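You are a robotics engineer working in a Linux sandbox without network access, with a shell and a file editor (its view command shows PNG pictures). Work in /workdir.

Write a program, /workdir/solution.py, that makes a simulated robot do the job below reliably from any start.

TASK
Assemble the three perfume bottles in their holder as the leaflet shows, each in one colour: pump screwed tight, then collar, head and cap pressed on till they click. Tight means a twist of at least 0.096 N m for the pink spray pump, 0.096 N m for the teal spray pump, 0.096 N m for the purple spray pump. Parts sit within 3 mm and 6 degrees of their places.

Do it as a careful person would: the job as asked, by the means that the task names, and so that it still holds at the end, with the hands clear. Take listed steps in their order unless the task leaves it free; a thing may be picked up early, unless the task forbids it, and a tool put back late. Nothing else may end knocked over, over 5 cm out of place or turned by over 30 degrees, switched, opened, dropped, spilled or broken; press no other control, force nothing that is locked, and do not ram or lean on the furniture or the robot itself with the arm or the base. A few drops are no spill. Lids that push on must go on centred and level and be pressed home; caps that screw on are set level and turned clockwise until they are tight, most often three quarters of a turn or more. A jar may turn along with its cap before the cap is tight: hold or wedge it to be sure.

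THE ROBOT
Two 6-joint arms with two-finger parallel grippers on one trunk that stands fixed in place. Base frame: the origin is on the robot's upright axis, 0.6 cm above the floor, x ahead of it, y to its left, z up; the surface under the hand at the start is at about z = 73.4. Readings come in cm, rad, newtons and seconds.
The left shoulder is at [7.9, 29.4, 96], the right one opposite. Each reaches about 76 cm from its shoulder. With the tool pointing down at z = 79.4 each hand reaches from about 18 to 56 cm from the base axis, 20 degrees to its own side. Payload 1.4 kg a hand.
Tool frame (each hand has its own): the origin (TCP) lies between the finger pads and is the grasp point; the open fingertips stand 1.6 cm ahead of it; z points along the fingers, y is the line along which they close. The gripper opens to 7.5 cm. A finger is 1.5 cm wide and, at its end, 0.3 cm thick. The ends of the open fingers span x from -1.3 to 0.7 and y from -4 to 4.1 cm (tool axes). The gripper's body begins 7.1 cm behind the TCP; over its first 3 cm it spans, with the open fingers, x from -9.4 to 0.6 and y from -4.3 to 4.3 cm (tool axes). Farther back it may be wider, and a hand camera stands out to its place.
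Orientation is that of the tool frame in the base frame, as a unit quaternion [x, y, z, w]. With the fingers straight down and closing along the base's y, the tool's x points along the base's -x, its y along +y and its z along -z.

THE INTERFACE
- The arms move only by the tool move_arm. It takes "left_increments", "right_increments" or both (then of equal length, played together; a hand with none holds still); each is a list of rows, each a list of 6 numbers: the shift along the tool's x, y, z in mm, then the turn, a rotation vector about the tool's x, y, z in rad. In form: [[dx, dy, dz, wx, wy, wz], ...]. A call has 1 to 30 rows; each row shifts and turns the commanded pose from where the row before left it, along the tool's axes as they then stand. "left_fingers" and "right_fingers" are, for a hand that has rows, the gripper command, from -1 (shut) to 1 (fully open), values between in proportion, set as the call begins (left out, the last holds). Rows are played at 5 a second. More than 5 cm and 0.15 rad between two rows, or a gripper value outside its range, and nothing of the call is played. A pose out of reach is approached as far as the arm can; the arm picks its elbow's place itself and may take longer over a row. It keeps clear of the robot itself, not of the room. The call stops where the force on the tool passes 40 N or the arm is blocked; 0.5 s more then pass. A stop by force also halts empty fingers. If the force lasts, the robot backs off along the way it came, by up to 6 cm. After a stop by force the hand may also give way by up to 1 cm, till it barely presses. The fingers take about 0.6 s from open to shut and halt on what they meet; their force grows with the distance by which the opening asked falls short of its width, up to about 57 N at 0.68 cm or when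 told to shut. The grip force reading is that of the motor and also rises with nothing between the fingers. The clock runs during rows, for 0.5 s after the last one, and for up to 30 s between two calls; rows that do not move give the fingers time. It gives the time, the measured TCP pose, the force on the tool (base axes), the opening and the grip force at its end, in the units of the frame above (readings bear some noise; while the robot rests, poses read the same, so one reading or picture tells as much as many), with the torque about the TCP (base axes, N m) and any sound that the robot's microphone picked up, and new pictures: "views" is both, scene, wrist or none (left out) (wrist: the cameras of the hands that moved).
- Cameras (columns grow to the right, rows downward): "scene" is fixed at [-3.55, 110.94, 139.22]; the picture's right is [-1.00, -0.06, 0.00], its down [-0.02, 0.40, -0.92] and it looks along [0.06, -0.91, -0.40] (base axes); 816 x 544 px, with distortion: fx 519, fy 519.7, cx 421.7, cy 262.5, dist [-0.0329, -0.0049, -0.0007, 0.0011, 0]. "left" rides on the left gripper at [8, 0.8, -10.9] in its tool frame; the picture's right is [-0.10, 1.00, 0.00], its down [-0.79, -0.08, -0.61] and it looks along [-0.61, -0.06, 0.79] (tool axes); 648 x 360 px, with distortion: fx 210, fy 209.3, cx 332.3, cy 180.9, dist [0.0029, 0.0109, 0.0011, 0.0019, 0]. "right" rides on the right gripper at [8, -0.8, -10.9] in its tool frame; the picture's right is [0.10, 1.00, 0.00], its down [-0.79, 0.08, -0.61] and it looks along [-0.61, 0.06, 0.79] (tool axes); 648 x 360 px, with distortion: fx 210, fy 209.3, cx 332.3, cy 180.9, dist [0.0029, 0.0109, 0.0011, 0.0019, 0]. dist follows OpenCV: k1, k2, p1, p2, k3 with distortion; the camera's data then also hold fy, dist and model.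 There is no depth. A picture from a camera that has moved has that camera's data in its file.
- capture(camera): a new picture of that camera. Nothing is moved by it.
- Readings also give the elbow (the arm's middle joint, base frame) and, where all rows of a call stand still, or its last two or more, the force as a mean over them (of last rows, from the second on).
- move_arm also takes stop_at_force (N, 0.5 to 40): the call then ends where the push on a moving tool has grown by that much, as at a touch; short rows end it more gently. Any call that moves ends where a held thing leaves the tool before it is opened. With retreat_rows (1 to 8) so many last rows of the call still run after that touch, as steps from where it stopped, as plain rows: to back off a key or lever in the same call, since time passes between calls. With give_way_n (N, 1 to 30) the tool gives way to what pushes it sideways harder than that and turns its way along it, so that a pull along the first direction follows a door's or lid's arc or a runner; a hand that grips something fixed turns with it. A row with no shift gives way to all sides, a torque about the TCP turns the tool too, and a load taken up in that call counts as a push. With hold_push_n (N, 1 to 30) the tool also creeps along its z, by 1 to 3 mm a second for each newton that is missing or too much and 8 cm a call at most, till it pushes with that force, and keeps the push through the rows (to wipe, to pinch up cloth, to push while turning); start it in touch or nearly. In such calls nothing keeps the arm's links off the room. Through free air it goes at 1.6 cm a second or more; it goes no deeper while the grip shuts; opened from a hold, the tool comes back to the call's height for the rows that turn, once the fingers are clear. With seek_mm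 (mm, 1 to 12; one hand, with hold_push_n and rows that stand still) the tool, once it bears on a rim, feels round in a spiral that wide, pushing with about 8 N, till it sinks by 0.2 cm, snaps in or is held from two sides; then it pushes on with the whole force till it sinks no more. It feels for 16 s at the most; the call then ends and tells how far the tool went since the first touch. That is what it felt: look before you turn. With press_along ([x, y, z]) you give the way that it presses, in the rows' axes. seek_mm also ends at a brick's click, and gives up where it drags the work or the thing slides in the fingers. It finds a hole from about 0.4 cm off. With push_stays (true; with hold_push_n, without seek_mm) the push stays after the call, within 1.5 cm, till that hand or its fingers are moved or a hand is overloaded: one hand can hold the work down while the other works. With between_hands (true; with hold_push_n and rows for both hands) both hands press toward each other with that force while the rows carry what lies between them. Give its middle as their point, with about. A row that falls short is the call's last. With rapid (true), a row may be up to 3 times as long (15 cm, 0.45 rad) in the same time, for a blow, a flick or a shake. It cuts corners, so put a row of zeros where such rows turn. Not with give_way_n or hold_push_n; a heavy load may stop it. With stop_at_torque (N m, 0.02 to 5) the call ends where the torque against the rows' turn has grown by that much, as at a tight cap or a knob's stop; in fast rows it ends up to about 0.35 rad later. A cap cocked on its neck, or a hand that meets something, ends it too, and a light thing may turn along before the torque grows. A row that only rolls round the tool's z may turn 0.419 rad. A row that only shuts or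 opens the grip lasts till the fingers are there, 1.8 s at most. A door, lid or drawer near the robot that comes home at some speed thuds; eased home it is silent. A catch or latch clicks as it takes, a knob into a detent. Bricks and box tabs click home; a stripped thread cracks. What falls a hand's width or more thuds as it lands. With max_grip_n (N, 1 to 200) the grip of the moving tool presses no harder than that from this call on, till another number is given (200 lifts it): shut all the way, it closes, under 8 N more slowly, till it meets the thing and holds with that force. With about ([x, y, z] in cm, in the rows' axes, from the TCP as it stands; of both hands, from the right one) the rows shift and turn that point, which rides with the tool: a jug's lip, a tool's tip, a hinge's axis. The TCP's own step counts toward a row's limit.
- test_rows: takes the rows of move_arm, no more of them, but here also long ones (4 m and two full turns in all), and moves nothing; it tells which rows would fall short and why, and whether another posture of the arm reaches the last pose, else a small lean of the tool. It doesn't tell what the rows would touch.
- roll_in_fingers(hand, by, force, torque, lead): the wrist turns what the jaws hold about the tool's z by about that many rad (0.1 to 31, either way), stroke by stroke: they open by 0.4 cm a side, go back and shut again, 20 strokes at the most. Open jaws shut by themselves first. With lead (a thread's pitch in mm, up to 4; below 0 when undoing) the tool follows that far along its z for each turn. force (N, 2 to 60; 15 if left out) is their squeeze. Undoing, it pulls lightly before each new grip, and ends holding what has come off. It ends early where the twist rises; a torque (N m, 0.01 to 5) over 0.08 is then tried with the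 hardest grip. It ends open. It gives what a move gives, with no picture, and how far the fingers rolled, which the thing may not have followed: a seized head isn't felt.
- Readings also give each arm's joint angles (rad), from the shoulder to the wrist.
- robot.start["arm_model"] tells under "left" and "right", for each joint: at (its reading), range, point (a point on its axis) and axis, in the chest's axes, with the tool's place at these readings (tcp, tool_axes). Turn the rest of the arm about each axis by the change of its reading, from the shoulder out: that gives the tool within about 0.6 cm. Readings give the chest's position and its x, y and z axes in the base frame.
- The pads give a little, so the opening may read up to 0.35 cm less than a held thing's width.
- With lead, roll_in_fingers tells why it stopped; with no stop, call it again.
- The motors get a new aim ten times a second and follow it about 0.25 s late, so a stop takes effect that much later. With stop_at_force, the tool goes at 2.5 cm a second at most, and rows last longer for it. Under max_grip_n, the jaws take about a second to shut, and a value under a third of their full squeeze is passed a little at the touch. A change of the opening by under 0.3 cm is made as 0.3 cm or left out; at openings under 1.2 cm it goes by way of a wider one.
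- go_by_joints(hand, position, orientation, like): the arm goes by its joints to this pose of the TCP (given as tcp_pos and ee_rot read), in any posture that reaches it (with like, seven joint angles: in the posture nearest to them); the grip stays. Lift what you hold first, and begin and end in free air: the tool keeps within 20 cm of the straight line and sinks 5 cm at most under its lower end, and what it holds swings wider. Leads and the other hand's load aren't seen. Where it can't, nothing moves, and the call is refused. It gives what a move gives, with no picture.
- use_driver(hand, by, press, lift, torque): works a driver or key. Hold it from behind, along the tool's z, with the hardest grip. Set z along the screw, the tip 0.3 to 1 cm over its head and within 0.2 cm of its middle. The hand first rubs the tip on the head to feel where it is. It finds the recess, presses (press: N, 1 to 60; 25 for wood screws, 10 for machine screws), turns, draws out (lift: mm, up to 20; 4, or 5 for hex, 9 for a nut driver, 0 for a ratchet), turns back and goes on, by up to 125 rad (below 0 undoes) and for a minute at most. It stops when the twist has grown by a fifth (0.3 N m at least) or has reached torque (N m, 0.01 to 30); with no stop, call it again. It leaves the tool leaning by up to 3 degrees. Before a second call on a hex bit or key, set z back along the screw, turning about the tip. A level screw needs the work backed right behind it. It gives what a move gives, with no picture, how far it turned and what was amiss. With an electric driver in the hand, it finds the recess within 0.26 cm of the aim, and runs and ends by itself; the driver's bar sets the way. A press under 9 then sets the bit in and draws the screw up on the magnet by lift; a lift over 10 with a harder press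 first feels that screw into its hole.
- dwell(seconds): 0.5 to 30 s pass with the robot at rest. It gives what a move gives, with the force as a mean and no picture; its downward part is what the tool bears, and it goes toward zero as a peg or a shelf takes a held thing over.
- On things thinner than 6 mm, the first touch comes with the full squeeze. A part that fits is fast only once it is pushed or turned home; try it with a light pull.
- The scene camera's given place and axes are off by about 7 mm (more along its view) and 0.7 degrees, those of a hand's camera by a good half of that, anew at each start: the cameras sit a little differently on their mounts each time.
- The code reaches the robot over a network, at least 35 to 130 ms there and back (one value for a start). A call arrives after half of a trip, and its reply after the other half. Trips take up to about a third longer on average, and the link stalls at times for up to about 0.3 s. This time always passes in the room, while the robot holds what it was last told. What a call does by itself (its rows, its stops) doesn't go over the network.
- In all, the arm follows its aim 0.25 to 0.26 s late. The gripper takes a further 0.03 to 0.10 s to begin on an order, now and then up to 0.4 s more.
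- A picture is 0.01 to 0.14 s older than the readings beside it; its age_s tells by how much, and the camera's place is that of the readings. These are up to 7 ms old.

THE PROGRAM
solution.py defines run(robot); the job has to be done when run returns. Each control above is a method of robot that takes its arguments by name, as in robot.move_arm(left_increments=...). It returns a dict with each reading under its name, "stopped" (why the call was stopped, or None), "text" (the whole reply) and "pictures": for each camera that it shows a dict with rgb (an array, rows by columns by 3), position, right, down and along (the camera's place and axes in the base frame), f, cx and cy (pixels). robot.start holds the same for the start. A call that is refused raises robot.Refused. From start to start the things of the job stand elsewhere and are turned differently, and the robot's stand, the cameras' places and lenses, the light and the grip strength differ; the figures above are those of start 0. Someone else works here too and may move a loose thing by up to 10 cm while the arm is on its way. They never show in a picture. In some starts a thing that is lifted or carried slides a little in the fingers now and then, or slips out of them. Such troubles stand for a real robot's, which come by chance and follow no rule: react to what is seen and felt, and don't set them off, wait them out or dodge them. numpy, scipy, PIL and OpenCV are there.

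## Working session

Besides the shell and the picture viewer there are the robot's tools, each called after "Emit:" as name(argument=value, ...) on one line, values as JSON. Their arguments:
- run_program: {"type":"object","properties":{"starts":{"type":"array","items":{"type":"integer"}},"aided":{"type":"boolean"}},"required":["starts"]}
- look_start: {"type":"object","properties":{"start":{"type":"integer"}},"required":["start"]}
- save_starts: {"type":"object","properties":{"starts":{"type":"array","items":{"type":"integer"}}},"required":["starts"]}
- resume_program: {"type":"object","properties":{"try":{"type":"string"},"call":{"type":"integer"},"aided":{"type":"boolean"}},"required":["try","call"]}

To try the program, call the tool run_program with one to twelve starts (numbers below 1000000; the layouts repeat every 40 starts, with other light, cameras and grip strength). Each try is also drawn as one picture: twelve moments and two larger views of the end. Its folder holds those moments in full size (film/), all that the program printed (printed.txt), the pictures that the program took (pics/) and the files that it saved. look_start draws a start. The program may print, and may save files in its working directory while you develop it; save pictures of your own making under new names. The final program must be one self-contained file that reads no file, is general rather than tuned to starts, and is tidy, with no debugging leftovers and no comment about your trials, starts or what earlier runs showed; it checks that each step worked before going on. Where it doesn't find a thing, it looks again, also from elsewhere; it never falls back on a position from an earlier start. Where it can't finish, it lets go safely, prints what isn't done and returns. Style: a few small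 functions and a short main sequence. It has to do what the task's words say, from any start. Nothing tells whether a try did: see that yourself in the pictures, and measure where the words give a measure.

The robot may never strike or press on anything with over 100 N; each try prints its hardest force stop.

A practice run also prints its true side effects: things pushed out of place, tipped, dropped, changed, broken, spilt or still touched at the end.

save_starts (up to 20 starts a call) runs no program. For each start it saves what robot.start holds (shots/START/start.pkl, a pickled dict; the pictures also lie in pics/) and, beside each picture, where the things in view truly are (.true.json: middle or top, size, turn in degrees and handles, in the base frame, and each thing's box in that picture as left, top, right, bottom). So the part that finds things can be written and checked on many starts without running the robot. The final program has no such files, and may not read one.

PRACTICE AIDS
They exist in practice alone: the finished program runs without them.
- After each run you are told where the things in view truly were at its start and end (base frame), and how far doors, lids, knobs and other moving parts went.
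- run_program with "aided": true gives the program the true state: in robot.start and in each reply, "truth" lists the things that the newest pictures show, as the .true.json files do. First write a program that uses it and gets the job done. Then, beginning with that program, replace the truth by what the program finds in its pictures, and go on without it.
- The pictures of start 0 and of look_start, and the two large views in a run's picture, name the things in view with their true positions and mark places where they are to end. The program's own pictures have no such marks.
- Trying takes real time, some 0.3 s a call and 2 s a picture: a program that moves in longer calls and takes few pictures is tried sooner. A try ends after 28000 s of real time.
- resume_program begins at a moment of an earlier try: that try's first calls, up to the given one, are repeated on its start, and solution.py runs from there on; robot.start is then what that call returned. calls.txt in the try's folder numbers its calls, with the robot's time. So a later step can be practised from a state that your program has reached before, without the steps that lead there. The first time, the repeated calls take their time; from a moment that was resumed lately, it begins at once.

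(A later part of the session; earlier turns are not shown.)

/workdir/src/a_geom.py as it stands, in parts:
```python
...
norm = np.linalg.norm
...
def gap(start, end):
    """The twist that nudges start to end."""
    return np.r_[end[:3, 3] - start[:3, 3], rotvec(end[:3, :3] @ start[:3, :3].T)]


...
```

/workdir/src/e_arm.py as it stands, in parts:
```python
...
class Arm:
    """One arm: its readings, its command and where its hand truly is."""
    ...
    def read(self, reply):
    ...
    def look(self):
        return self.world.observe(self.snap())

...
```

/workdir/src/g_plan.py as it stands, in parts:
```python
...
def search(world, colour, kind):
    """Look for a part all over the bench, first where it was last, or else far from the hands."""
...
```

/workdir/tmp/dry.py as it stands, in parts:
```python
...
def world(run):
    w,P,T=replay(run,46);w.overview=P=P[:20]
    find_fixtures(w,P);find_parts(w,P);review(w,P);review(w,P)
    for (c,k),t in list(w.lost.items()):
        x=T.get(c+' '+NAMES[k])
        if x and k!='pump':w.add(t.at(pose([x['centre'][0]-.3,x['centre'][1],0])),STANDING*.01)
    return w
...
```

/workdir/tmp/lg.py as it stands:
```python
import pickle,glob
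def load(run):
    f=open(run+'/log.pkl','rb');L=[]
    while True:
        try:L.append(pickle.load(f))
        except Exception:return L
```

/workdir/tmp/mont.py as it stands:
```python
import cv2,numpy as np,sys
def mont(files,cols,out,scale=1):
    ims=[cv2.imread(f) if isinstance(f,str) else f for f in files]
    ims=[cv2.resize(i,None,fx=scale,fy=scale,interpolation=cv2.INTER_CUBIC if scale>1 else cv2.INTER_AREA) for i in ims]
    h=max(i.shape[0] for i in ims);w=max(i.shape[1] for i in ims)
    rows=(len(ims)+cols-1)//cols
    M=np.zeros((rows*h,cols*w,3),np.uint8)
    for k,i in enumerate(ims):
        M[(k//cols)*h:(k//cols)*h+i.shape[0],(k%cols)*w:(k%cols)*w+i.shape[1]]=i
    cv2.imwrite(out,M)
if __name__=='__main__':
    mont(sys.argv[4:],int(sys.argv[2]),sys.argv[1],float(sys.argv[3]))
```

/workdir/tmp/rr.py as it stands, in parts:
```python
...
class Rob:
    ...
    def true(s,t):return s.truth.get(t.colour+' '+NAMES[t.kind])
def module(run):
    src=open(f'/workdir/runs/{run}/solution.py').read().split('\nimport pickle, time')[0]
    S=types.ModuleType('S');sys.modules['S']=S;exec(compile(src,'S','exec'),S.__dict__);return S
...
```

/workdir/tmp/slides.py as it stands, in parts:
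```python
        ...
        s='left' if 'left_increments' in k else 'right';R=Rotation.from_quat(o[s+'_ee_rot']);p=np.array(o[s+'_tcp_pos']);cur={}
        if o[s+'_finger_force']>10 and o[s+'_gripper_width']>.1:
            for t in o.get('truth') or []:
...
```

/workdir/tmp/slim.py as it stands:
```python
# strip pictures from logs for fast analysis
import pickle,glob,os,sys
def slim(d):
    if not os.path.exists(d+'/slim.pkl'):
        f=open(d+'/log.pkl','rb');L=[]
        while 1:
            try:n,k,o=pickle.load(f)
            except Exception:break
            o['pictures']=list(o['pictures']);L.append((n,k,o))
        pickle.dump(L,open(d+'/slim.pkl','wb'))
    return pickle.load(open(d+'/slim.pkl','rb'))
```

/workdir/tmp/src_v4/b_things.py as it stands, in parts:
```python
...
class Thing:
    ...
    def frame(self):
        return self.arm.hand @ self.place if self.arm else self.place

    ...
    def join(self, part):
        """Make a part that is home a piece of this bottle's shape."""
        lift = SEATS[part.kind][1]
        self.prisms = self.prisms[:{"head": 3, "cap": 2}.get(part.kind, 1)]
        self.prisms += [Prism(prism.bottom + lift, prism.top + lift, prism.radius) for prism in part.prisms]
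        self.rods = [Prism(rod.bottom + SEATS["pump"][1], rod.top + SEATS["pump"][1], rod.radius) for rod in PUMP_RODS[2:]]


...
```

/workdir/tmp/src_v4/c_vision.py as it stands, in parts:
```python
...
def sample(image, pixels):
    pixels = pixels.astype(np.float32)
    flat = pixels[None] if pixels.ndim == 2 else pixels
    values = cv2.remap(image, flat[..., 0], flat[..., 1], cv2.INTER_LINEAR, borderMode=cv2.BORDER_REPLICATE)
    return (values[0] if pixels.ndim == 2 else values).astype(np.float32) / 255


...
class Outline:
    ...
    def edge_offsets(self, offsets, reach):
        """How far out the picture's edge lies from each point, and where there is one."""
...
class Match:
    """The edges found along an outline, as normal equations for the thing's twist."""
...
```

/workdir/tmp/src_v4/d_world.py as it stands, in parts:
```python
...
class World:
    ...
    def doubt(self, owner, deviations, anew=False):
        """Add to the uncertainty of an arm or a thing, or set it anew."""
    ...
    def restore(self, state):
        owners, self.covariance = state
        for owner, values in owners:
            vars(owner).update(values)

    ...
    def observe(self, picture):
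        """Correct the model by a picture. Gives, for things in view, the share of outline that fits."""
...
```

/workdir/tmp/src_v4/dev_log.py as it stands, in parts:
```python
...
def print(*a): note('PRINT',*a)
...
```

```bash
cd /workdir && cat src/dev_log.py; cat build.sh; cat tmp/sum.sh; cat tmp/ed.py; cat tmp/rr.py; cat tmp/show.py; cat tmp/tr.py; ls runs | tail -30; du -sh runs; df -h /workdir | tail -1
```

```text
import pickle, time, traceback, functools, builtins
np.set_printoptions(precision=2,suppress=True,linewidth=170)
NAMES={'bottle':'perfume bottle','pump':'spray pump','collar':'bottle collar','head':'spray head','cap':'bottle cap'}
class Rec:
    def __init__(s,robot):
        s._r=robot;s.start=robot.start;s.Refused=robot.Refused;s.n=0;s.f=open('log.pkl','wb');pickle.dump(('start',{},robot.start),s.f);s.truth={t['name']:t for t in robot.start.get('truth',[])}
    def __getattr__(s,name):
        if name.startswith('_'): raise AttributeError(name)
        def call(**k):
            o=getattr(s._r,name)(**k);s.n+=1;pickle.dump((name,k,o),s.f);s.f.flush()
            s.truth.update({t['name']:t for t in o.get('truth') or []})
            x={k:v for k,v in o.items() if not k.startswith(('left','right','chest','time','text','truth','pictures','head pan','stops so')) and v}
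            if x or 'out of reach' in o['text']:note('  !',x,'reach' if 'out of reach' in o['text'] else '')
            return o
        return call
NOTES=None
def note(*a):
    global NOTES
    NOTES=NOTES or open('notes.txt','w')
    builtins.print(f'[{REC.n}]',*a,file=NOTES,flush=True)
def print(*a): note('PRINT',*a)
OVER=None
_look=Arm.look
def _dev_look(self):
    global OVER
    r=_look(self);OVER=OVER or open('over.pkl','wb')
    p=self.picture;O=self.world.outlines(p);D=[]
    for o in O:
        if len(o.points):
            D.append((o.pixels.astype(np.float16),o.in_sight(o.points,O)))
            if o.thing.kind=='pump':
                q=p.project(apply(o.view,np.outer(np.arange(-4.27,2.5,.42),Z)));D.append((q,np.zeros(len(q),bool)))
    pickle.dump((REC.n,D),OVER);OVER.flush()
    low={str(k):(round(float(v),2),k.misses) for k,v in r.items() if (v<.45 and k.arm) or (k.misses>2 and k.kind in KINDS)}
    if low:note('  low',low)
    return r
Arm.look=_dev_look
def tru(t):
    x=REC.truth.get(t.colour+' '+NAMES[t.kind]);b=REC.truth.get(t.colour+' perfume bottle')
    if not x or not b:return ''
    if x is b: return f"T {x['centre']} tilt {x['tilt']}"
    return f"T {np.array(x['centre'][:2])-b['centre'][:2]} top {x['foot_top_z'][1]-b['foot_top_z'][0]:.1f} yaw {x['yaw']} tilt {x['tilt']} btilt {b['tilt']}"
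def save(w):
    def th(t):return {k:v for k,v in vars(t).items() if k not in('arm','prisms','rods')}|dict(arm=t.arm and t.arm.side,prisms=[vars(p) for p in t.prisms],rods=[vars(p) for p in t.rods])
    d=dict(cov=w.covariance,slots={(k.side if isinstance(k,Arm) else k):v for k,v in w.slots.items()},
      arms=[{k:(v if k not in('world','posture','robot','picture') else None) for k,v in vars(a).items()}|{'pj':a.posture.joints,'pl':a.posture.lash} for a in w.arms],
      things=[th(t) for t in w.things.values()],lost=[th(t) for t in w.lost.values()])
    pickle.dump((REC.n,d),SAVES);SAVES.flush()
def hook(name,before=None,after=None):
    f=globals()[name]
    def g(*a,**k):
        if before:before(*a,**k)
        r=f(*a,**k)
        if after:after(r,*a,**k)
        return r
    globals()[name]=g
def lean(h):return round(float(np.degrees(np.arctan2(-h[2,0],-h[2,2]))))
hook('advance',lambda w,t:(save(w),note('ADVANCE',t,t.middle,f'up {t.frame[2,2]:.2f} cpu {time.process_time():.0f}')))
hook('search',lambda w,c,k:(save(w),note('SEARCH',c,k)))
hook('find_part',None,lambda r,w,p,t:(r[0]<.5 or REC.n>60) and note('  found',t,round(r[0],2),r[1].middle,round(r[1].frame[2,2],1)))
hook('plan_move',None,lambda r,w,t,aside=False:note('  plan',t,*((round(r[0].score,1),r[0].arm.side,'seat' if r[1] else r[0].target[:3,3],'lean',lean(t.frame@r[0].grip),'rel',lean(r[0].grip),'w',width(t,r[0].grip)) if r[0] else ['NONE'])))
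hook('pick',None,lambda r,w,a,t,g:note('  picked',a.opening,a.squeeze,gap(inv(g),t.place)))
hook('lower',None,lambda r,a,g,rim,d:note('  lower',*(gap(g,a.hand)[:3]*10).round(1),tru(a.held)))
hook('sticks',None,lambda r,w,a:note('  sticks',r,tru(a.held)))
hook('press',None,lambda r,a,f:note('  press',r,f,a.opening,tru(a.held)))
hook('plan_strokes',None,lambda r,w,p:note('  strokes',r[0].side,len(r[1]),lean(r[1][0])))
hook('stroke',None,lambda r,a,p,path:(r or p.turned>21) and note('  stroke',r,round(p.turned,1),local(a.world.things[p.colour,'bottle'].frame,p.frame[:3,3]),tru(p)))
_run=run
def run(robot):
    global REC,SAVES
    REC=Rec(robot);SAVES=open('saves.pkl','wb')
    try:_run(REC)
    except Exception:note(traceback.format_exc())
    note('END',f'cpu {time.process_time():.0f}')
#!/bin/bash
cd /workdir; cat src/[a-m]_*.py "$@" > solution.py; python3 -m py_compile solution.py
#!/bin/bash
for d in /workdir/runs/$1; do echo "== $(basename $d)"; grep -E "PRINT|SEARCH|Error|NONE|END|stopped|reach$|press False" $d/notes.txt | sed 's/PRINT Trying again, since//; s/T \[.*//' | cut -c1-130 | head -${2:-12}; done
def sub(f,a,b):
    f='/workdir/src/'+{'a':'a_geom','b':'b_things','c':'c_vision','d':'d_world','e':'e_arm','f':'f_find','g':'g_plan','h':'h_handle','i':'i_job','v':'dev_log'}[f]+'.py'
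    s=open(f).read()
    if isinstance(a,tuple):
        assert s.count(a[0])==1,(a[0],s.count(a[0]));i=s.index(a[0]);j=s.index(a[1],i+1) if a[1] else len(s);s=s[:i]+b+s[j:]
    else:
        assert s.count(a)==1,(f,a,s.count(a));s=s.replace(a,b)
    open(f,'w').write(s)
# replay a run through its own program (without dev hooks)
import sys,pickle,types,os,numpy as np
NAMES={'bottle':'perfume bottle','pump':'spray pump','collar':'bottle collar','head':'spray head','cap':'bottle cap'}
class Done(BaseException):pass
class Rob:
    class Refused(Exception):pass
    def __init__(s,run,upto=10**9):
        s.f=open(f'/workdir/runs/{run}/log.pkl','rb');s.start=pickle.load(s.f)[2];s.n=0;s.upto=upto;s.truth={t['name']:t for t in s.start.get('truth') or []}
    def move_arm(s,**k):
        if s.n>=s.upto:raise Done
        try:_,kk,o=pickle.load(s.f)
        except EOFError:raise Done
        s.n+=1;s.truth.update({t['name']:t for t in o.get('truth') or []})
        if set(k)!=set(kk):print('DIVERGED',s.n);raise Done
        return o
    def true(s,t):return s.truth.get(t.colour+' '+NAMES[t.kind])
def module(run):
    src=open(f'/workdir/runs/{run}/solution.py').read().split('\nimport pickle, time')[0]
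    S=types.ModuleType('S');sys.modules['S']=S;exec(compile(src,'S','exec'),S.__dict__);return S
def go(S,R):
    try:S.run(R)
    except Done:pass
import sys;sys.path[:0]=['/workdir/tmp']
from lg import *;from mont import *;import os
run=glob.glob('/workdir/runs/'+sys.argv[1]+'*')[0] if not os.path.isdir('/workdir/runs/'+sys.argv[1]) else '/workdir/runs/'+sys.argv[1]
mode=sys.argv[2];want=[int(x) for x in sys.argv[3:]]
O={}
try:
    f=open(run+'/over.pkl','rb')
    while 1:n,D=pickle.load(f);O[n]=D
except Exception:pass
f=open(run+'/log.pkl','rb');n=-1;ims=[]
while want:
    try:name,k,o=pickle.load(f);n+=1
    except Exception:break
    if n>=want[0] and o.get('pictures'):
        want.pop(0);p=list(o['pictures'].values())[-1]
        sc={'f':1,'z':3,'n':3,'m':2}[mode];im=cv2.resize(p['rgb'][...,::-1],None,fx=sc,fy=sc,interpolation=cv2.INTER_CUBIC)
        for P,V in O.get(n,[]) if mode!='n' else []:
            for q,v in zip(P,V):
                if abs(q).max()<2000: cv2.circle(im,tuple(np.round(((q+.5)*sc-.5)).astype(int).tolist()),1 if sc>1 else 0,(0,255,0) if v else (0,0,255),-1)
        if mode in'zn':im=im[80*3:260*3,225*3:441*3].copy()
        if mode=='m':im=im[30*2:280*2,170*2:494*2].copy()
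        cv2.putText(im,str(n),(5,20),0,.7,(0,255,255),2);ims.append(im)
mont(ims,min(3,len(ims)),'/workdir/tmp/a.png',.8 if mode!='f' else 1)
import sys,pickle,numpy as np
sys.path[:0]=['/workdir'];from solution import *
NAMES={'bottle':'perfume bottle','pump':'spray pump','collar':'bottle collar','head':'spray head','cap':'bottle cap'}
run,c,kind,a,b=sys.argv[1:6];a,b=int(a),int(b)
f=open(f'/workdir/runs/{run}/log.pkl','rb');n=-1;T={};p0=None;C={}
while n<b:
    name,k,o=pickle.load(f);n+=1;T.update({t['name']:t for t in o.get('truth') or []})
    rd=lambda s:pose(o[s+'_tcp_pos'],Rotation.from_quat(o[s+'_ee_rot']).as_matrix())
    if n==0:C={s:rd(s) for s in('left','right')};continue
    s='left' if 'left_increments' in k else 'right'
    for r in k.get(s+'_increments',[]):C[s]=C[s]@nudge(pose(),np.array(r)/[10,10,10,1,1,1])
    if o['stopped']:C[s]=rd(s)
    if n<a:continue
    p=rd(s)[:3,3];p0=p if p0 is None else p0
    x,bo=T[c+' '+NAMES[kind]],T[c+' perfume bottle']
    f3=lambda v:' '.join(f'{10*u:.1f}' for u in v)
    print(n,'P' if o['pictures'] else '','read',f3(p-p0),'| lag',*np.round((C[s][:3,3]-p)*10).astype(int),'| T',*np.round((np.array(x['centre'])-bo['centre'])*10).astype(int),'t',x['tilt'],bo['tilt'],'| F',*np.round(o[s+'_ft_force']).astype(int),o.get('heard') or '')
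023_start12
023_start13
023_start14
023_start15
023_start16
023_start17
023_start18
023_start19
024_start16
025_start20
025_start21
025_start22
025_start23
025_start24
025_start25
025_start26
025_start27
025_start28
025_start30
026_start25
027_start25
028_start4
029_start21
029_start22
029_start23
029_start24
029_start25
029_start26
029_start27
029_start28
11G	runs
/dev/vda        252G   14G   68G  18% /
```

```bash
cd /workdir && export OMP_NUM_THREADS=1; head -40 runs/029_start21/notes.txt | cut -c1-170; cat tmp/kf.py; cat tmp/btilt.py; grep -h -B1 "press False 5" runs/0[2-9]*/notes.txt | cut -c1-150
```

```text
[42]   plan pink pump 3.3 right [28.96  4.12  1.1 ] lean 24 rel 114 w 0.3
[57]   picked 0.18 27.3 [-0.02  0.   -0.2   0.    0.   -0.  ]
[79]   lower 0.2 0.1 -1.9 T [-31.2  -9.3] top 2.2 yaw -5.0 tilt 89 btilt 0
[86] ADVANCE pink bottle [60.29 12.3   3.12] up 1.00 cpu 36
[86]   plan pink bottle 6.2 left seat lean 30 rel 30 w 3.36
[102]   picked 3.38 26.3 [-0.19 -0.01 -0.04 -0.    0.01 -0.  ]
[139]   lower -0.2 -0.5 0.6 T [47.9, 17.4, 76.8] tilt 1
[146] ADVANCE teal bottle [49.44 31.53  3.12] up 1.00 cpu 38
[146]   plan teal bottle 6.8 left seat lean 12 rel 12 w 4.16
[167]   picked 4.18 25.9 [-0.05 -0.   -0.04  0.   -0.01  0.  ]
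[200]   lower 0.2 -0.7 -0.1 T [49.0, 8.9, 76.8] tilt 2
[207] ADVANCE purple bottle [33.51 28.19  3.14] up 1.00 cpu 40
[207]   plan purple bottle 6.4 left seat lean 24 rel 24 w 4.16
[223]   picked 4.18 26.1 [-0.14 -0.   -0.14  0.   -0.   -0.  ]
[227]   low {'purple bottle': (0.4, 0)}
[263]   lower 0.7 -0.7 3.3 T [50.4, 0.5, 77.0] tilt 7
[266]   press False 5 4.16 T [50.4, 0.5, 77.0] tilt 7
[272] ADVANCE pink pump [29.15  4.66  1.05] up 0.00 cpu 42
[272]   plan pink pump 5.4 left seat lean 42 rel -48 w 2.06
[287]   picked 1.98 22.3 [-0.19  0.01  0.24 -0.   -0.    0.  ]
[308]   lower -0.6 0.2 36.7 T [0.  0.1] top 12.0 yaw -107.0 tilt 4 btilt 0
[337]   lower 1.3 0.7 -2.0 T [0. 0.] top 8.2 yaw -107.0 tilt 0 btilt 0
[344] ADVANCE pink pump [47.58 17.14  6.99] up 1.00 cpu 45
[344]   strokes left 16 12
[452]   stroke True 19.4 [ 0.   -0.01  5.29] T [0. 0.] top 7.6 yaw -108.0 tilt 0 btilt 0
[459] ADVANCE teal pump [32.46 19.85  1.06] up -0.01 cpu 48
[459]   plan teal pump 4.9 left seat lean 25 rel -66 w 2.06
[475]   picked 2.02 25.9 [ 0.06 -0.02 -0.07 -0.    0.   -0.  ]
[504]   lower -0.1 0.2 37.9 T [0.  0.1] top 12.0 yaw -147.0 tilt 1 btilt 0
[530]   lower 0.6 -1.6 1.4 T [ 0.1 -0.1] top 8.5 yaw -147.0 tilt 2 btilt 0
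[537] ADVANCE teal pump [48.56  8.59  7.1 ] up 1.00 cpu 51
[537]   strokes left 14 18
[642]   stroke True 19.2 [-0.    0.    5.28] T [0. 0.] top 7.6 yaw -151.0 tilt 0 btilt 0
[649] ADVANCE purple pump [32.32 -6.64  1.07] up -0.02 cpu 55
[649]   plan purple pump 5.7 right seat lean -24 rel 66 w 2.06
[666]   picked 2.02 24.9 [ 0.06  0.01  0.04  0.   -0.01 -0.  ]
[690]   lower 1.3 1.3 39.9 T [0.5 0.2] top 12.4 yaw -165.0 tilt 1 btilt 7
[722]   lower 1.6 0.3 -1.2 T [0.2 0.1] top 8.5 yaw -168.0 tilt 6 btilt 6
[729] ADVANCE purple pump [49.68  0.21  7.13] up 1.00 cpu 57
[729]   plan purple pump 6.7 left seat lean 24 rel 24 w 2.06
# sequential filter on freely fitted hand poses: size of innovations
import sys;sys.path[:0]=['/workdir']
from fitm import *
import solution as N
def go2(M,run,side):
    R=Rob(os.path.basename(run));w=M.World(R);a=w.arms[side=='right'];out=[]
    for d in data(run,side):
        a.take(M.Posture(d['q'],d['lash']));t0=M.gap(a.hand,d['hand']);ch=0
        for _ in range(3):
            H=w.hand_slopes(a,a.posture,a.hand[:3,3]);Sg=H@w.covariance@H.T+d['cov'];K=w.covariance@H.T@np.linalg.inv(Sg)
            st=K@(M.gap(a.hand,d['hand'])+H@(ch+np.zeros(len(K))))-ch;ch=ch+st;w.correct(st)
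        w.covariance=w.covariance-K@H@w.covariance
        out.append([d['n'],np.linalg.norm(t0[:3]),np.degrees(np.linalg.norm(t0[3:])),t0@np.linalg.solve(Sg,t0)/6,np.linalg.norm(t0[:2])])
    o=np.array(out);x=o[o[:,0]>42]
    return f"first {o[0,4]:.2f} pos {np.median(x[:,1]):.2f} {x[:,1].max():.2f}@{x[x[:,1].argmax(),0]:.0f} ang {np.median(x[:,2]):.2f} {x[:,2].max():.2f} chi {np.median(x[:,3]):.1f}"
for run in sorted(glob.glob('/workdir/runs/029_*')):
    for side in('left','right'):print(run[-2:],side[0],go2(S,run,side),'|',go2(N,run,side))
from slim import *
import numpy as np,sys
for run in sorted(sum([glob.glob('/workdir/runs/'+a) for a in sys.argv[1:]],[])):
    L=slim(run);f=open(run+'/saves.pkl','rb');T={};m=0;out={}
    while 1:
        try:n,d=pickle.load(f)
        except EOFError:break
        for _,_,o in L[m:n+1]:T.update({t['name']:t for t in o.get('truth') or []})
        m=n
        for t in d['things']:
            x=T.get(t['colour']+' perfume bottle')
            if t['kind']=='bottle' and t['handled'] and t['place'][2,3]>.3:
                out.setdefault(t['colour'],[]).append(f"{np.degrees(np.arccos(min(1,t['place'][2,2]))):.0f}/{x['tilt']}"+(f"^{t['place'][2,3]-.58:.2f}" if abs(t['place'][2,3]-.58)>.12 else ''))
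    for c,v in out.items():
        if any(x not in('0/0','1/0','0/1','1/1') for x in v):print(run[-2:],c,' '.join(v))
    F=np.array([np.linalg.norm(o[('left' if 'left_increments' in k else 'right')+'_ft_force']) for _,k,o in L[1:] if o['pictures']])
    print('   F at pictures',np.percentile(F,[50,90,99,100]).round(1))
[110]   lower 0.4 -0.1 3.1 T [51.0, 7.1, 77.1] tilt 6
[114]   press False 5 4.15 T [51.0, 7.1, 77.1] tilt 6
--
[415]   lower 0.5 1.1 6.5 T [50.4, -7.7, 78.4] tilt 10
[419]   press False 5 4.15 T [50.4, -7.7, 78.3] tilt 10
--
[263]   lower 0.7 -0.7 3.3 T [50.4, 0.5, 77.0] tilt 7
[266]   press False 5 4.16 T [50.4, 0.5, 77.0] tilt 7
--
[157]   lower -0.7 0.3 6.2 T [39.4, -2.6, 77.4] tilt 3
[161]   press False 5 4.17 T [39.4, -2.6, 77.4] tilt 3
```

```bash
cd /workdir && export OMP_NUM_THREADS=1; grep -l "press False 5" runs/0[2-9]*/notes.txt; cat tmp/slim.py; cat > tmp/bt2.py <<'E'
from slim import *
import re,numpy as np
H=[]
for run in sorted(glob.glob('/workdir/runs/02[2-9]*')):
    try:lines=open(run+'/notes.txt').read().split('\n')
    except: continue
    col=None
    for l in lines:
        m=re.search(r'ADVANCE (\w+) (\w+)',l)
        if m:col,kind=m.groups()
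        if 'press False 5' in l:
            n=int(l[1:l.index(']')]);L=slim(run);T={}
            out=[]
            for i,(_,k,o) in enumerate(L[:n+30]):
                T.update({t['name']:t for t in o.get('truth') or []})
                if i>n-45:
                    b=T[col+' perfume bottle'];s='left' if 'left_increments' in k else 'right'
                    x=(b['tilt'],b['foot_top_z'][0],b['yaw'])
                    if not out or out[-1][1]!=x:out.append((i,x,o[s+'_gripper_width']))
            print(run[-11:],n,col,' '.join(f"{i}:{x[0]},{x[1]},{x[2]:.0f}" for i,x,w in out), [ (t['name'],t['yaw']) for t in T.values() if 'hold' in t['name']])
E
cd tmp && python3 bt2.py
```

```text
runs/025_start28/notes.txt
runs/025_start30/notes.txt
runs/029_start21/notes.txt
runs/029_start26/notes.txt
# strip pictures from logs for fast analysis
import pickle,glob,os,sys
def slim(d):
    if not os.path.exists(d+'/slim.pkl'):
        f=open(d+'/log.pkl','rb');L=[]
        while 1:
            try:n,k,o=pickle.load(f)
            except Exception:break
            o['pictures']=list(o['pictures']);L.append((n,k,o))
        pickle.dump(L,open(d+'/slim.pkl','wb'))
    return pickle.load(open(d+'/slim.pkl','rb'))
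025_start28 114 pink 70:6,75.6,102 71:7,75.2,102 72:7,75.4,103 74:6,75.6,103 79:7,75.5,103 80:7,75.2,103 81:7,75.3,103 82:6,75.5,103 83:6,75.4,103 84:6,75.0,103 88:6,75.1,103 95:7,75.0,103 97:7,74.9,103 98:6,74.9,103 99:6,74.5,103 101:6,74.4,103 102:6,74.3,103 103:6,74.2,103 104:6,73.9,103 115:0,73.9,103 []
025_start30 419 purple 375:10,75.9,-81 378:10,75.7,-81 381:9,75.7,-81 382:10,75.7,-81 385:10,76.0,-81 386:9,76.4,-80 387:9,76.5,-80 388:9,76.6,-80 390:10,76.3,-81 391:10,76.4,-81 392:10,76.7,-81 394:10,76.4,-81 395:10,76.3,-81 397:10,76.1,-81 400:10,75.9,-81 403:10,75.6,-81 404:10,75.5,-81 405:10,75.4,-81 407:10,75.2,-81 408:10,75.1,-81 415:10,75.1,-80 417:10,74.9,-80 445:9,82.9,-80 447:3,83.1,-80 []
029_start21 266 purple 222:1,81.3,-33 224:1,82.4,-82 226:1,77.7,-82 228:6,75.4,-83 230:7,75.4,-83 231:7,75.1,-82 232:6,75.3,-82 233:6,75.6,-82 235:6,75.9,-83 236:7,75.6,-83 237:7,75.4,-83 239:7,75.3,-82 240:7,75.2,-82 241:7,75.1,-82 244:7,74.8,-83 246:7,74.9,-83 247:7,74.8,-83 249:7,74.7,-83 253:7,74.5,-83 254:7,74.3,-83 256:7,74.2,-83 257:7,74.0,-83 258:7,73.8,-83 262:7,73.7,-83 []
029_start26 161 teal 117:0,73.6,126 128:1,81.7,126 130:3,82.4,80 131:3,82.3,80 132:4,77.5,79 134:3,76.1,79 135:3,76.0,79 136:3,75.9,80 138:3,75.6,80 139:3,75.5,80 144:3,75.5,79 150:3,75.4,79 151:3,75.3,79 152:3,75.2,79 153:3,74.9,79 154:3,74.8,79 155:3,74.5,79 157:3,74.2,79 162:0,74.2,80 []
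```

```bash
cd /workdir && export OMP_NUM_THREADS=1; grep -h "lower.* T \[[0-9.]*, " runs/02[2-9]*/notes.txt | awk '{print $5, $NF}' | sort -n | tr '\n' ';'; echo; cat > tmp/refits.py <<'E'
import sys;from rr import *
for run in sys.argv[1:]:
    S=module(run);R=Rob(run);S.print=lambda *a:None
    def tilt(t):return np.degrees(np.arccos(np.clip(t.frame[2,2],-1,1)))
    def track(world, arm, thing, deviations):
        world.doubt(str(thing), deviations)
        share = arm.look().get(thing, 1)
        for factor in (1, 2.5):
            if share < 0.42:
                state = world.state();p0=thing.place;t0=tilt(thing)
                world.doubt(str(thing), factor * (S.SLID if thing.arm else 0.4 * S.LYING))
                better = world.observe(arm.picture).get(thing, 0)
                if better > share + 0.2:
                    g=S.gap(p0,thing.place)
                    print(run[-2:],R.n,thing,'held' if thing.arm else 'free',factor,f'{share:.2f}->{better:.2f} d {np.linalg.norm(g[:3]):.2f} {np.degrees(np.linalg.norm(g[3:])):.1f} tilt {t0:.0f}->{tilt(thing):.0f} true',R.true(thing)['tilt'],flush=True)
                    share = better
                else:
                    world.restore(state)
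        return share > 0.25
    S.track=track;go(S,R)
E
cd tmp; (python3 refits.py 029_start2{1,2,3,4} > r1.txt 2>&1 & python3 refits.py 029_start2{5,6,7,8} > r2.txt 2>&1; wait); cat r1.txt r2.txt
```

```text
-4.3 90;-3.0 1;-2.9 0;-2.5 1;-1.8 0;-1.4 5;-1.1 4;-0.9 0;-0.9 4;-0.8 5;-0.7 0;-0.7 1;-0.7 3;-0.6 1;-0.6 1;-0.6 1;-0.6 2;-0.6 2;-0.6 2;-0.6 2;-0.6 3;-0.6 3;-0.5 1;-0.5 1;-0.5 2;-0.5 2;-0.5 4;-0.4 3;-0.3 2;-0.3 2;-0.2 3;-0.1 1;-0.1 1;-0.1 2;-0.1 2;-0.07 0;-0.05 1;-0.04 0;-0.02 1;-0.02 2;-0.02 2;-0.0 1;0. 1;0. 1;0. 2;0. 3;0. 5;0. 5;0.01 1;0.01 1;0.01 10;0.01 10;0.01 177;0.01 177;0.01 2;0.01 2;0.01 5;0.01 5;0.01 9;0.02 0;0.02 1;0.02 1;0.02 1;0.02 10;0.02 177;0.02 2;0.02 2;0.02 5;0.02 5;0.02 6;0.03 0;0.03 0;0.03 1;0.03 1;0.03 1;0.03 177;0.03 177;0.03 3;0.03 4;0.03 5;0.03 9;0.04 1;0.04 1;0.04 1;0.04 1;0.04 177;0.04 177;0.04 177;0.04 2;0.04 5;0.04 6;0.05 0;0.05 1;0.05 1;0.05 1;0.05 177;0.05 180;0.05 2;0.05 2;0.05 3;0.05 9;0.06 0;0.06 0;0.06 1;0.06 1;0.06 1;0.06 177;0.06 2;0.06 2;0.06 3;0.06 3;0.06 9;0.07 0;0.07 0;0.07 1;0.08 0;0.08 1;0.08 177;0.09 0;0.09 2;0.09 4;0.09 4;0.1 1;0.1 10;0.1 10;0.11 0;0.11 176;0.12 4;0.13 1;0.13 2;0.18 0;0.18 12;0.2 1;0.2 178;0.2 2;0.2 2;0.3 1;0.3 2;0.3 2;0.4 1;0.6 0;0.6 1;0.6 2;0.7 1;1.0 1;1.0 7;1.1 0;1.1 6;1.1 7;1.2 6;1.3 5;1.6 1;1.6 1;1.7 5;1.8 5;2.2 5;2.5 7;2.9 7;3.0 10;3.1 6;3.3 7;6.2 3;6.5 10;12.3 9;12.8 4;13.5 10;13.7 5;14.0 8;14.7 1;16.9 6;18.4 5;18.6 3;18.7 5;18.8 4;18.9 3;18.9 3;19.4 3;19.6 3;19.8 3;19.9 2;20.0 2;20.0 4;21.4 2;
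21 227 purple bottle held 1 0.40->0.73 d 0.07 5.4 tilt 0->5 true 1
Traceback (most recent call last):
  File "/workdir/tmp/refits.py", line 20, in <module>
    S.track=track;go(S,R)
                  ~~^^^^^
  File "/workdir/tmp/rr.py", line 21, in go
    try:S.run(R)
        ~~~~~^^^
  File "S", line 1876, in run
  File "S", line 1857, in assemble
  File "S", line 1832, in attempt
  File "S", line 1764, in advance
  File "S", line 1413, in seat
KeyError: ('purple', 'bottle')
26 305 pink pump held 1 0.37->0.62 d 0.13 2.7 tilt 89->87 true 88
26 771 purple pump held 1 0.04->0.69 d 0.12 0.7 tilt 1->1 true 1
26 1334 pink cap held 2.5 0.36->0.63 d 0.75 13.8 tilt 0->14 true 0
26 1378 pink bottle free 2.5 0.41->0.73 d 1.27 9.5 tilt 0->10 true 0
26 1383 pink cap held 1 0.31->0.89 d 0.74 5.1 tilt 0->5 true 13
26 1446 pink bottle free 1 0.41->0.96 d 1.20 8.2 tilt 10->2 true 0
27 101 pink pump free 2.5 0.36->0.61 d 0.43 18.2 tilt 114->98 true 106
27 171 pink bottle held 1 0.42->0.65 d 0.33 0.1 tilt 2->2 true 2
27 341 pink pump free 1 0.04->0.66 d 0.56 7.9 tilt 116->111 true 107
27 466 pink pump held 2.5 0.36->0.96 d 0.31 12.3 tilt 89->77 true 88
27 527 teal pump free 1 0.00->0.84 d 1.26 1.3 tilt 91->89 true 90
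27 529 teal pump free 1 0.03->0.85 d 0.57 1.8 tilt 90->88 true 90
27 793 purple pump held 1 0.00->1.00 d 0.11 1.9 tilt 1->1 true 0
28 1628 pink cap held 2.5 0.42->0.74 d 0.82 2.3 tilt 0->2 true 1
```

```bash
cd /workdir/tmp && python3 show.py 029_start21 m 223 227 229 && cp a.png a1.png && python3 show.py 029_start26 m 1330 1334 1378 && python3 -c "
import cv2,numpy as np
cv2.imwrite('a.png',np.vstack([cv2.imread('a1.png'),cv2.imread('a.png')]))"
```

```text
(no output)
```

View /workdir/tmp/a.png

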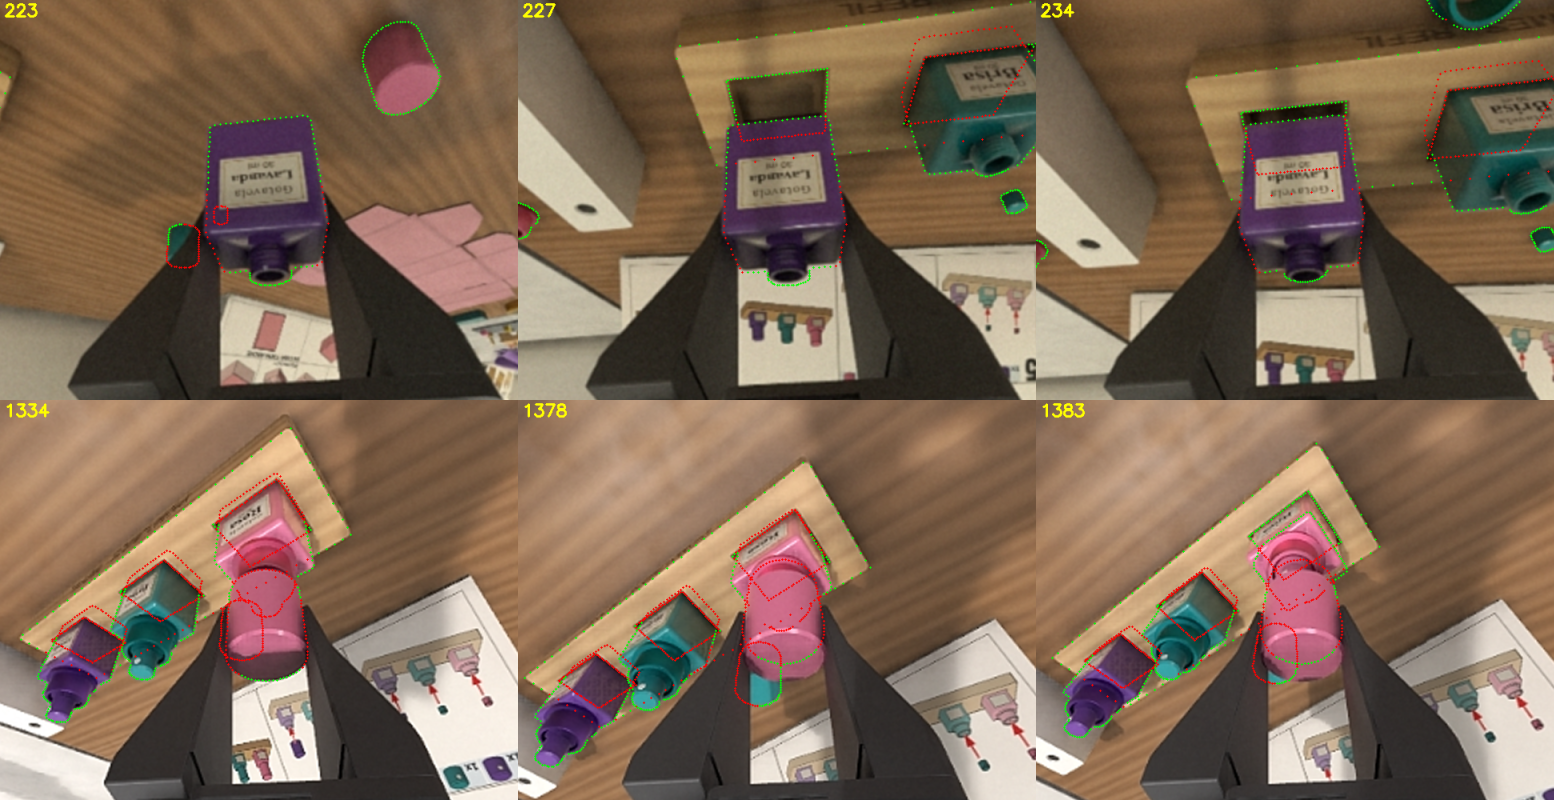

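```bash
cd /workdir && export OMP_NUM_THREADS=1; cat > tmp/share2.py <<'E'
import sys,collections;from rr import *
ST=collections.defaultdict(list)
for run in sys.argv[2:]:
    S=module(run);R=Rob(run);S.print=lambda *a:None
    init=S.Match.__init__;LAST={}
    def new(self,outline,others,search,reach):
        init(self,outline,others,search,reach)
        if reach==2:
            offsets,found=outline.edge_offsets(0*outline.normals[:,0],2)
            inner,outer=(S.sample(outline.picture.rgb,outline.pixels+d*outline.normals).max(1) for d in(-1.2,1.2))
            LAST[self.thing]=(self.share,np.mean(found&(abs(offsets)<1)|(inner<.6*outer)),len(found))
    S.Match.__init__=new
    look=S.Arm.look
    def lk(a):
        LAST.clear();r=look(a)
        for t in r:
            if t.kind in S.KINDS:
                ST[t.kind,bool(t.arm)].append(LAST[t])
                if t.arm and min(LAST[t][:2])<.42:print(run[-2:],R.n,t,np.round(LAST[t],2),flush=True)
        return r
    S.Arm.look=lk
    try:go(S,R)
    except KeyError:pass
pickle.dump(dict(ST),open(sys.argv[1],'wb'))
E
cd tmp; (python3 share2.py s1.pkl 029_start2{1,2,3,4} > r1.txt 2>&1 & python3 share2.py s2.pkl 029_start2{5,6,7,8} > r2.txt 2>&1; wait); cat r1.txt r2.txt | tr '\n' ';'; python3 -c "
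import pickle,numpy as np
A=pickle.load(open('s1.pkl','rb'));B=pickle.load(open('s2.pkl','rb'))
print()
for k in sorted(A):
    v=np.array(A[k]+B[k]);print(k,len(v),*[np.percentile(v[:,i],[1,5,25,50]).round(2) for i in range(3)])"
```

```text
21 227 purple bottle [ 0.4   0.45 78.  ];21 754 purple pump [ 0.41  0.41 32.  ];21 756 purple pump [ 0.34  0.34 32.  ];21 758 purple pump [ 0.34  0.34 32.  ];21 761 purple pump [ 0.38  0.38 32.  ];21 781 purple pump [ 0.38  0.38 32.  ];21 805 purple pump [ 0.38  0.38 32.  ];21 850 purple pump [ 0.39  0.39 31.  ];21 881 purple pump [ 0.39  0.39 31.  ];21 908 purple pump [ 0.39  0.39 31.  ];21 960 purple pump [ 0.39  0.39 31.  ];21 1025 purple pump [ 0.39  0.39 31.  ];21 1056 purple pump [ 0.35  0.35 31.  ];21 1083 purple pump [ 0.39  0.39 31.  ];21 1108 purple pump [ 0.41  0.41 29.  ];21 1132 purple pump [ 0.39  0.39 31.  ];21 1159 purple pump [ 0.39  0.39 31.  ];21 1161 purple pump [ 0.26  0.26 31.  ];21 1163 purple pump [ 0.42  0.42 31.  ];22 192 purple bottle [ 0.4   0.54 87.  ];24 332 teal bottle [ 0.14  0.9  21.  ];24 385 pink pump [ 0.33  0.33 30.  ];24 532 pink pump [ 0.28  0.28 18.  ];24 582 pink pump [ 0.34  0.39 38.  ];24 584 pink pump [ 0.39  0.42 38.  ];24 586 pink pump [ 0.26  0.29 38.  ];24 592 pink pump [ 0.37  0.39 38.  ];24 1861 pink cap [ 0.42  0.84 31.  ];24 1925 teal cap [ 0.42  1.   31.  ];25 330 pink pump [ 0.31  0.45 29.  ];25 332 pink pump [ 0.11  0.17 18.  ];25 334 pink pump [ 0.41  0.48 29.  ];26 305 pink pump [ 0.37  0.37 30.  ];26 771 purple pump [ 0.04  0.04 27.  ];26 1334 pink cap [ 0.36  0.93 28.  ];26 1378 pink cap [ 0.  0. 20.];26 1383 pink cap [ 0.31  0.31 29.  ];27 171 pink bottle [ 0.42  0.47 74.  ];27 466 pink pump [ 0.36  0.36 28.  ];27 793 purple pump [ 0.  0. 25.];28 1628 pink cap [ 0.42  0.68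 31.  ];
('bottle', False) 4308 [0.   0.27 0.62 0.73] [0.01 0.31 0.63 0.75] [11. 16. 36. 55.]
('bottle', True) 114 [0.4  0.43 0.57 0.64] [0.43 0.48 0.6  0.69] [39.   47.55 59.   69.5 ]
('cap', False) 2613 [0.21 0.69 0.91 0.99] [0.25 0.71 0.92 1.  ] [12. 18. 41. 65.]
('cap', True) 75 [0.23 0.42 0.59 0.66] [0.23 0.58 0.79 0.97] [20.  25.1 33.  44. ]
('collar', False) 1467 [0.05 0.35 0.76 0.93] [0.11 0.35 0.77 0.95] [10. 13. 30. 52.]
('collar', True) 82 [0.58 0.71 0.95 1.  ] [0.62 0.73 0.97 1.  ] [19.   24.1  34.25 55.  ]
('head', False) 1974 [0.38 0.72 0.91 0.98] [0.43 0.74 0.92 1.  ] [11. 14. 26. 34.]
('head', True) 63 [0.53 0.56 0.6  0.75] [0.58 0.62 0.89 1.  ] [12. 14. 15. 15.]
('pump', False) 1567 [0.04 0.4  0.66 0.79] [0.04 0.41 0.69 0.83] [11.66 16.   30.   42.  ]
('pump', True) 203 [0.11 0.34 0.62 0.8 ] [0.17 0.36 0.62 0.8 ] [12. 15. 25. 28.]
```

```bash
cd /workdir/tmp && cat > zoom.py <<'E'
import sys,pickle,cv2,numpy as np
from mont import *
ims=[]
for a in sys.argv[2:]:
    run,w=a.split(':');w=int(w);run='/workdir/runs/'+run;O={}
    f=open(run+'/over.pkl','rb')
    try:
        while 1:n,D=pickle.load(f);O[n]=D
    except EOFError:pass
    f=open(run+'/log.pkl','rb');n=-1
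    while 1:
        _,k,o=pickle.load(f);n+=1
        if n>=w and o.get('pictures'):break
    sc=int(sys.argv[1]);p=list(o['pictures'].values())[-1];im=cv2.resize(p['rgb'][...,::-1],None,fx=sc,fy=sc,interpolation=cv2.INTER_CUBIC)
    for P,V in O.get(n,[]):
        for q,v in zip(P.astype(float),V):
            if abs(q).max()<2000: cv2.circle(im,tuple(np.round(((q+.5)*sc-.5)).astype(int).tolist()),1,(0,255,0) if v else (0,0,255),-1)
    cx,cy=335*sc,162*sc;im=im[cy-260:cy+260,cx-250:cx+250].copy();cv2.putText(im,a[9:],(5,20),0,.7,(0,255,255),2);ims.append(im)
mont(ims,min(3,len(ims)),'/workdir/tmp/a.png',1)
E
python3 zoom.py 4 029_start21:227 029_start27:171 029_start24:582 029_start25:332 029_start27:466 029_start27:793
```

```text
(no output)
```

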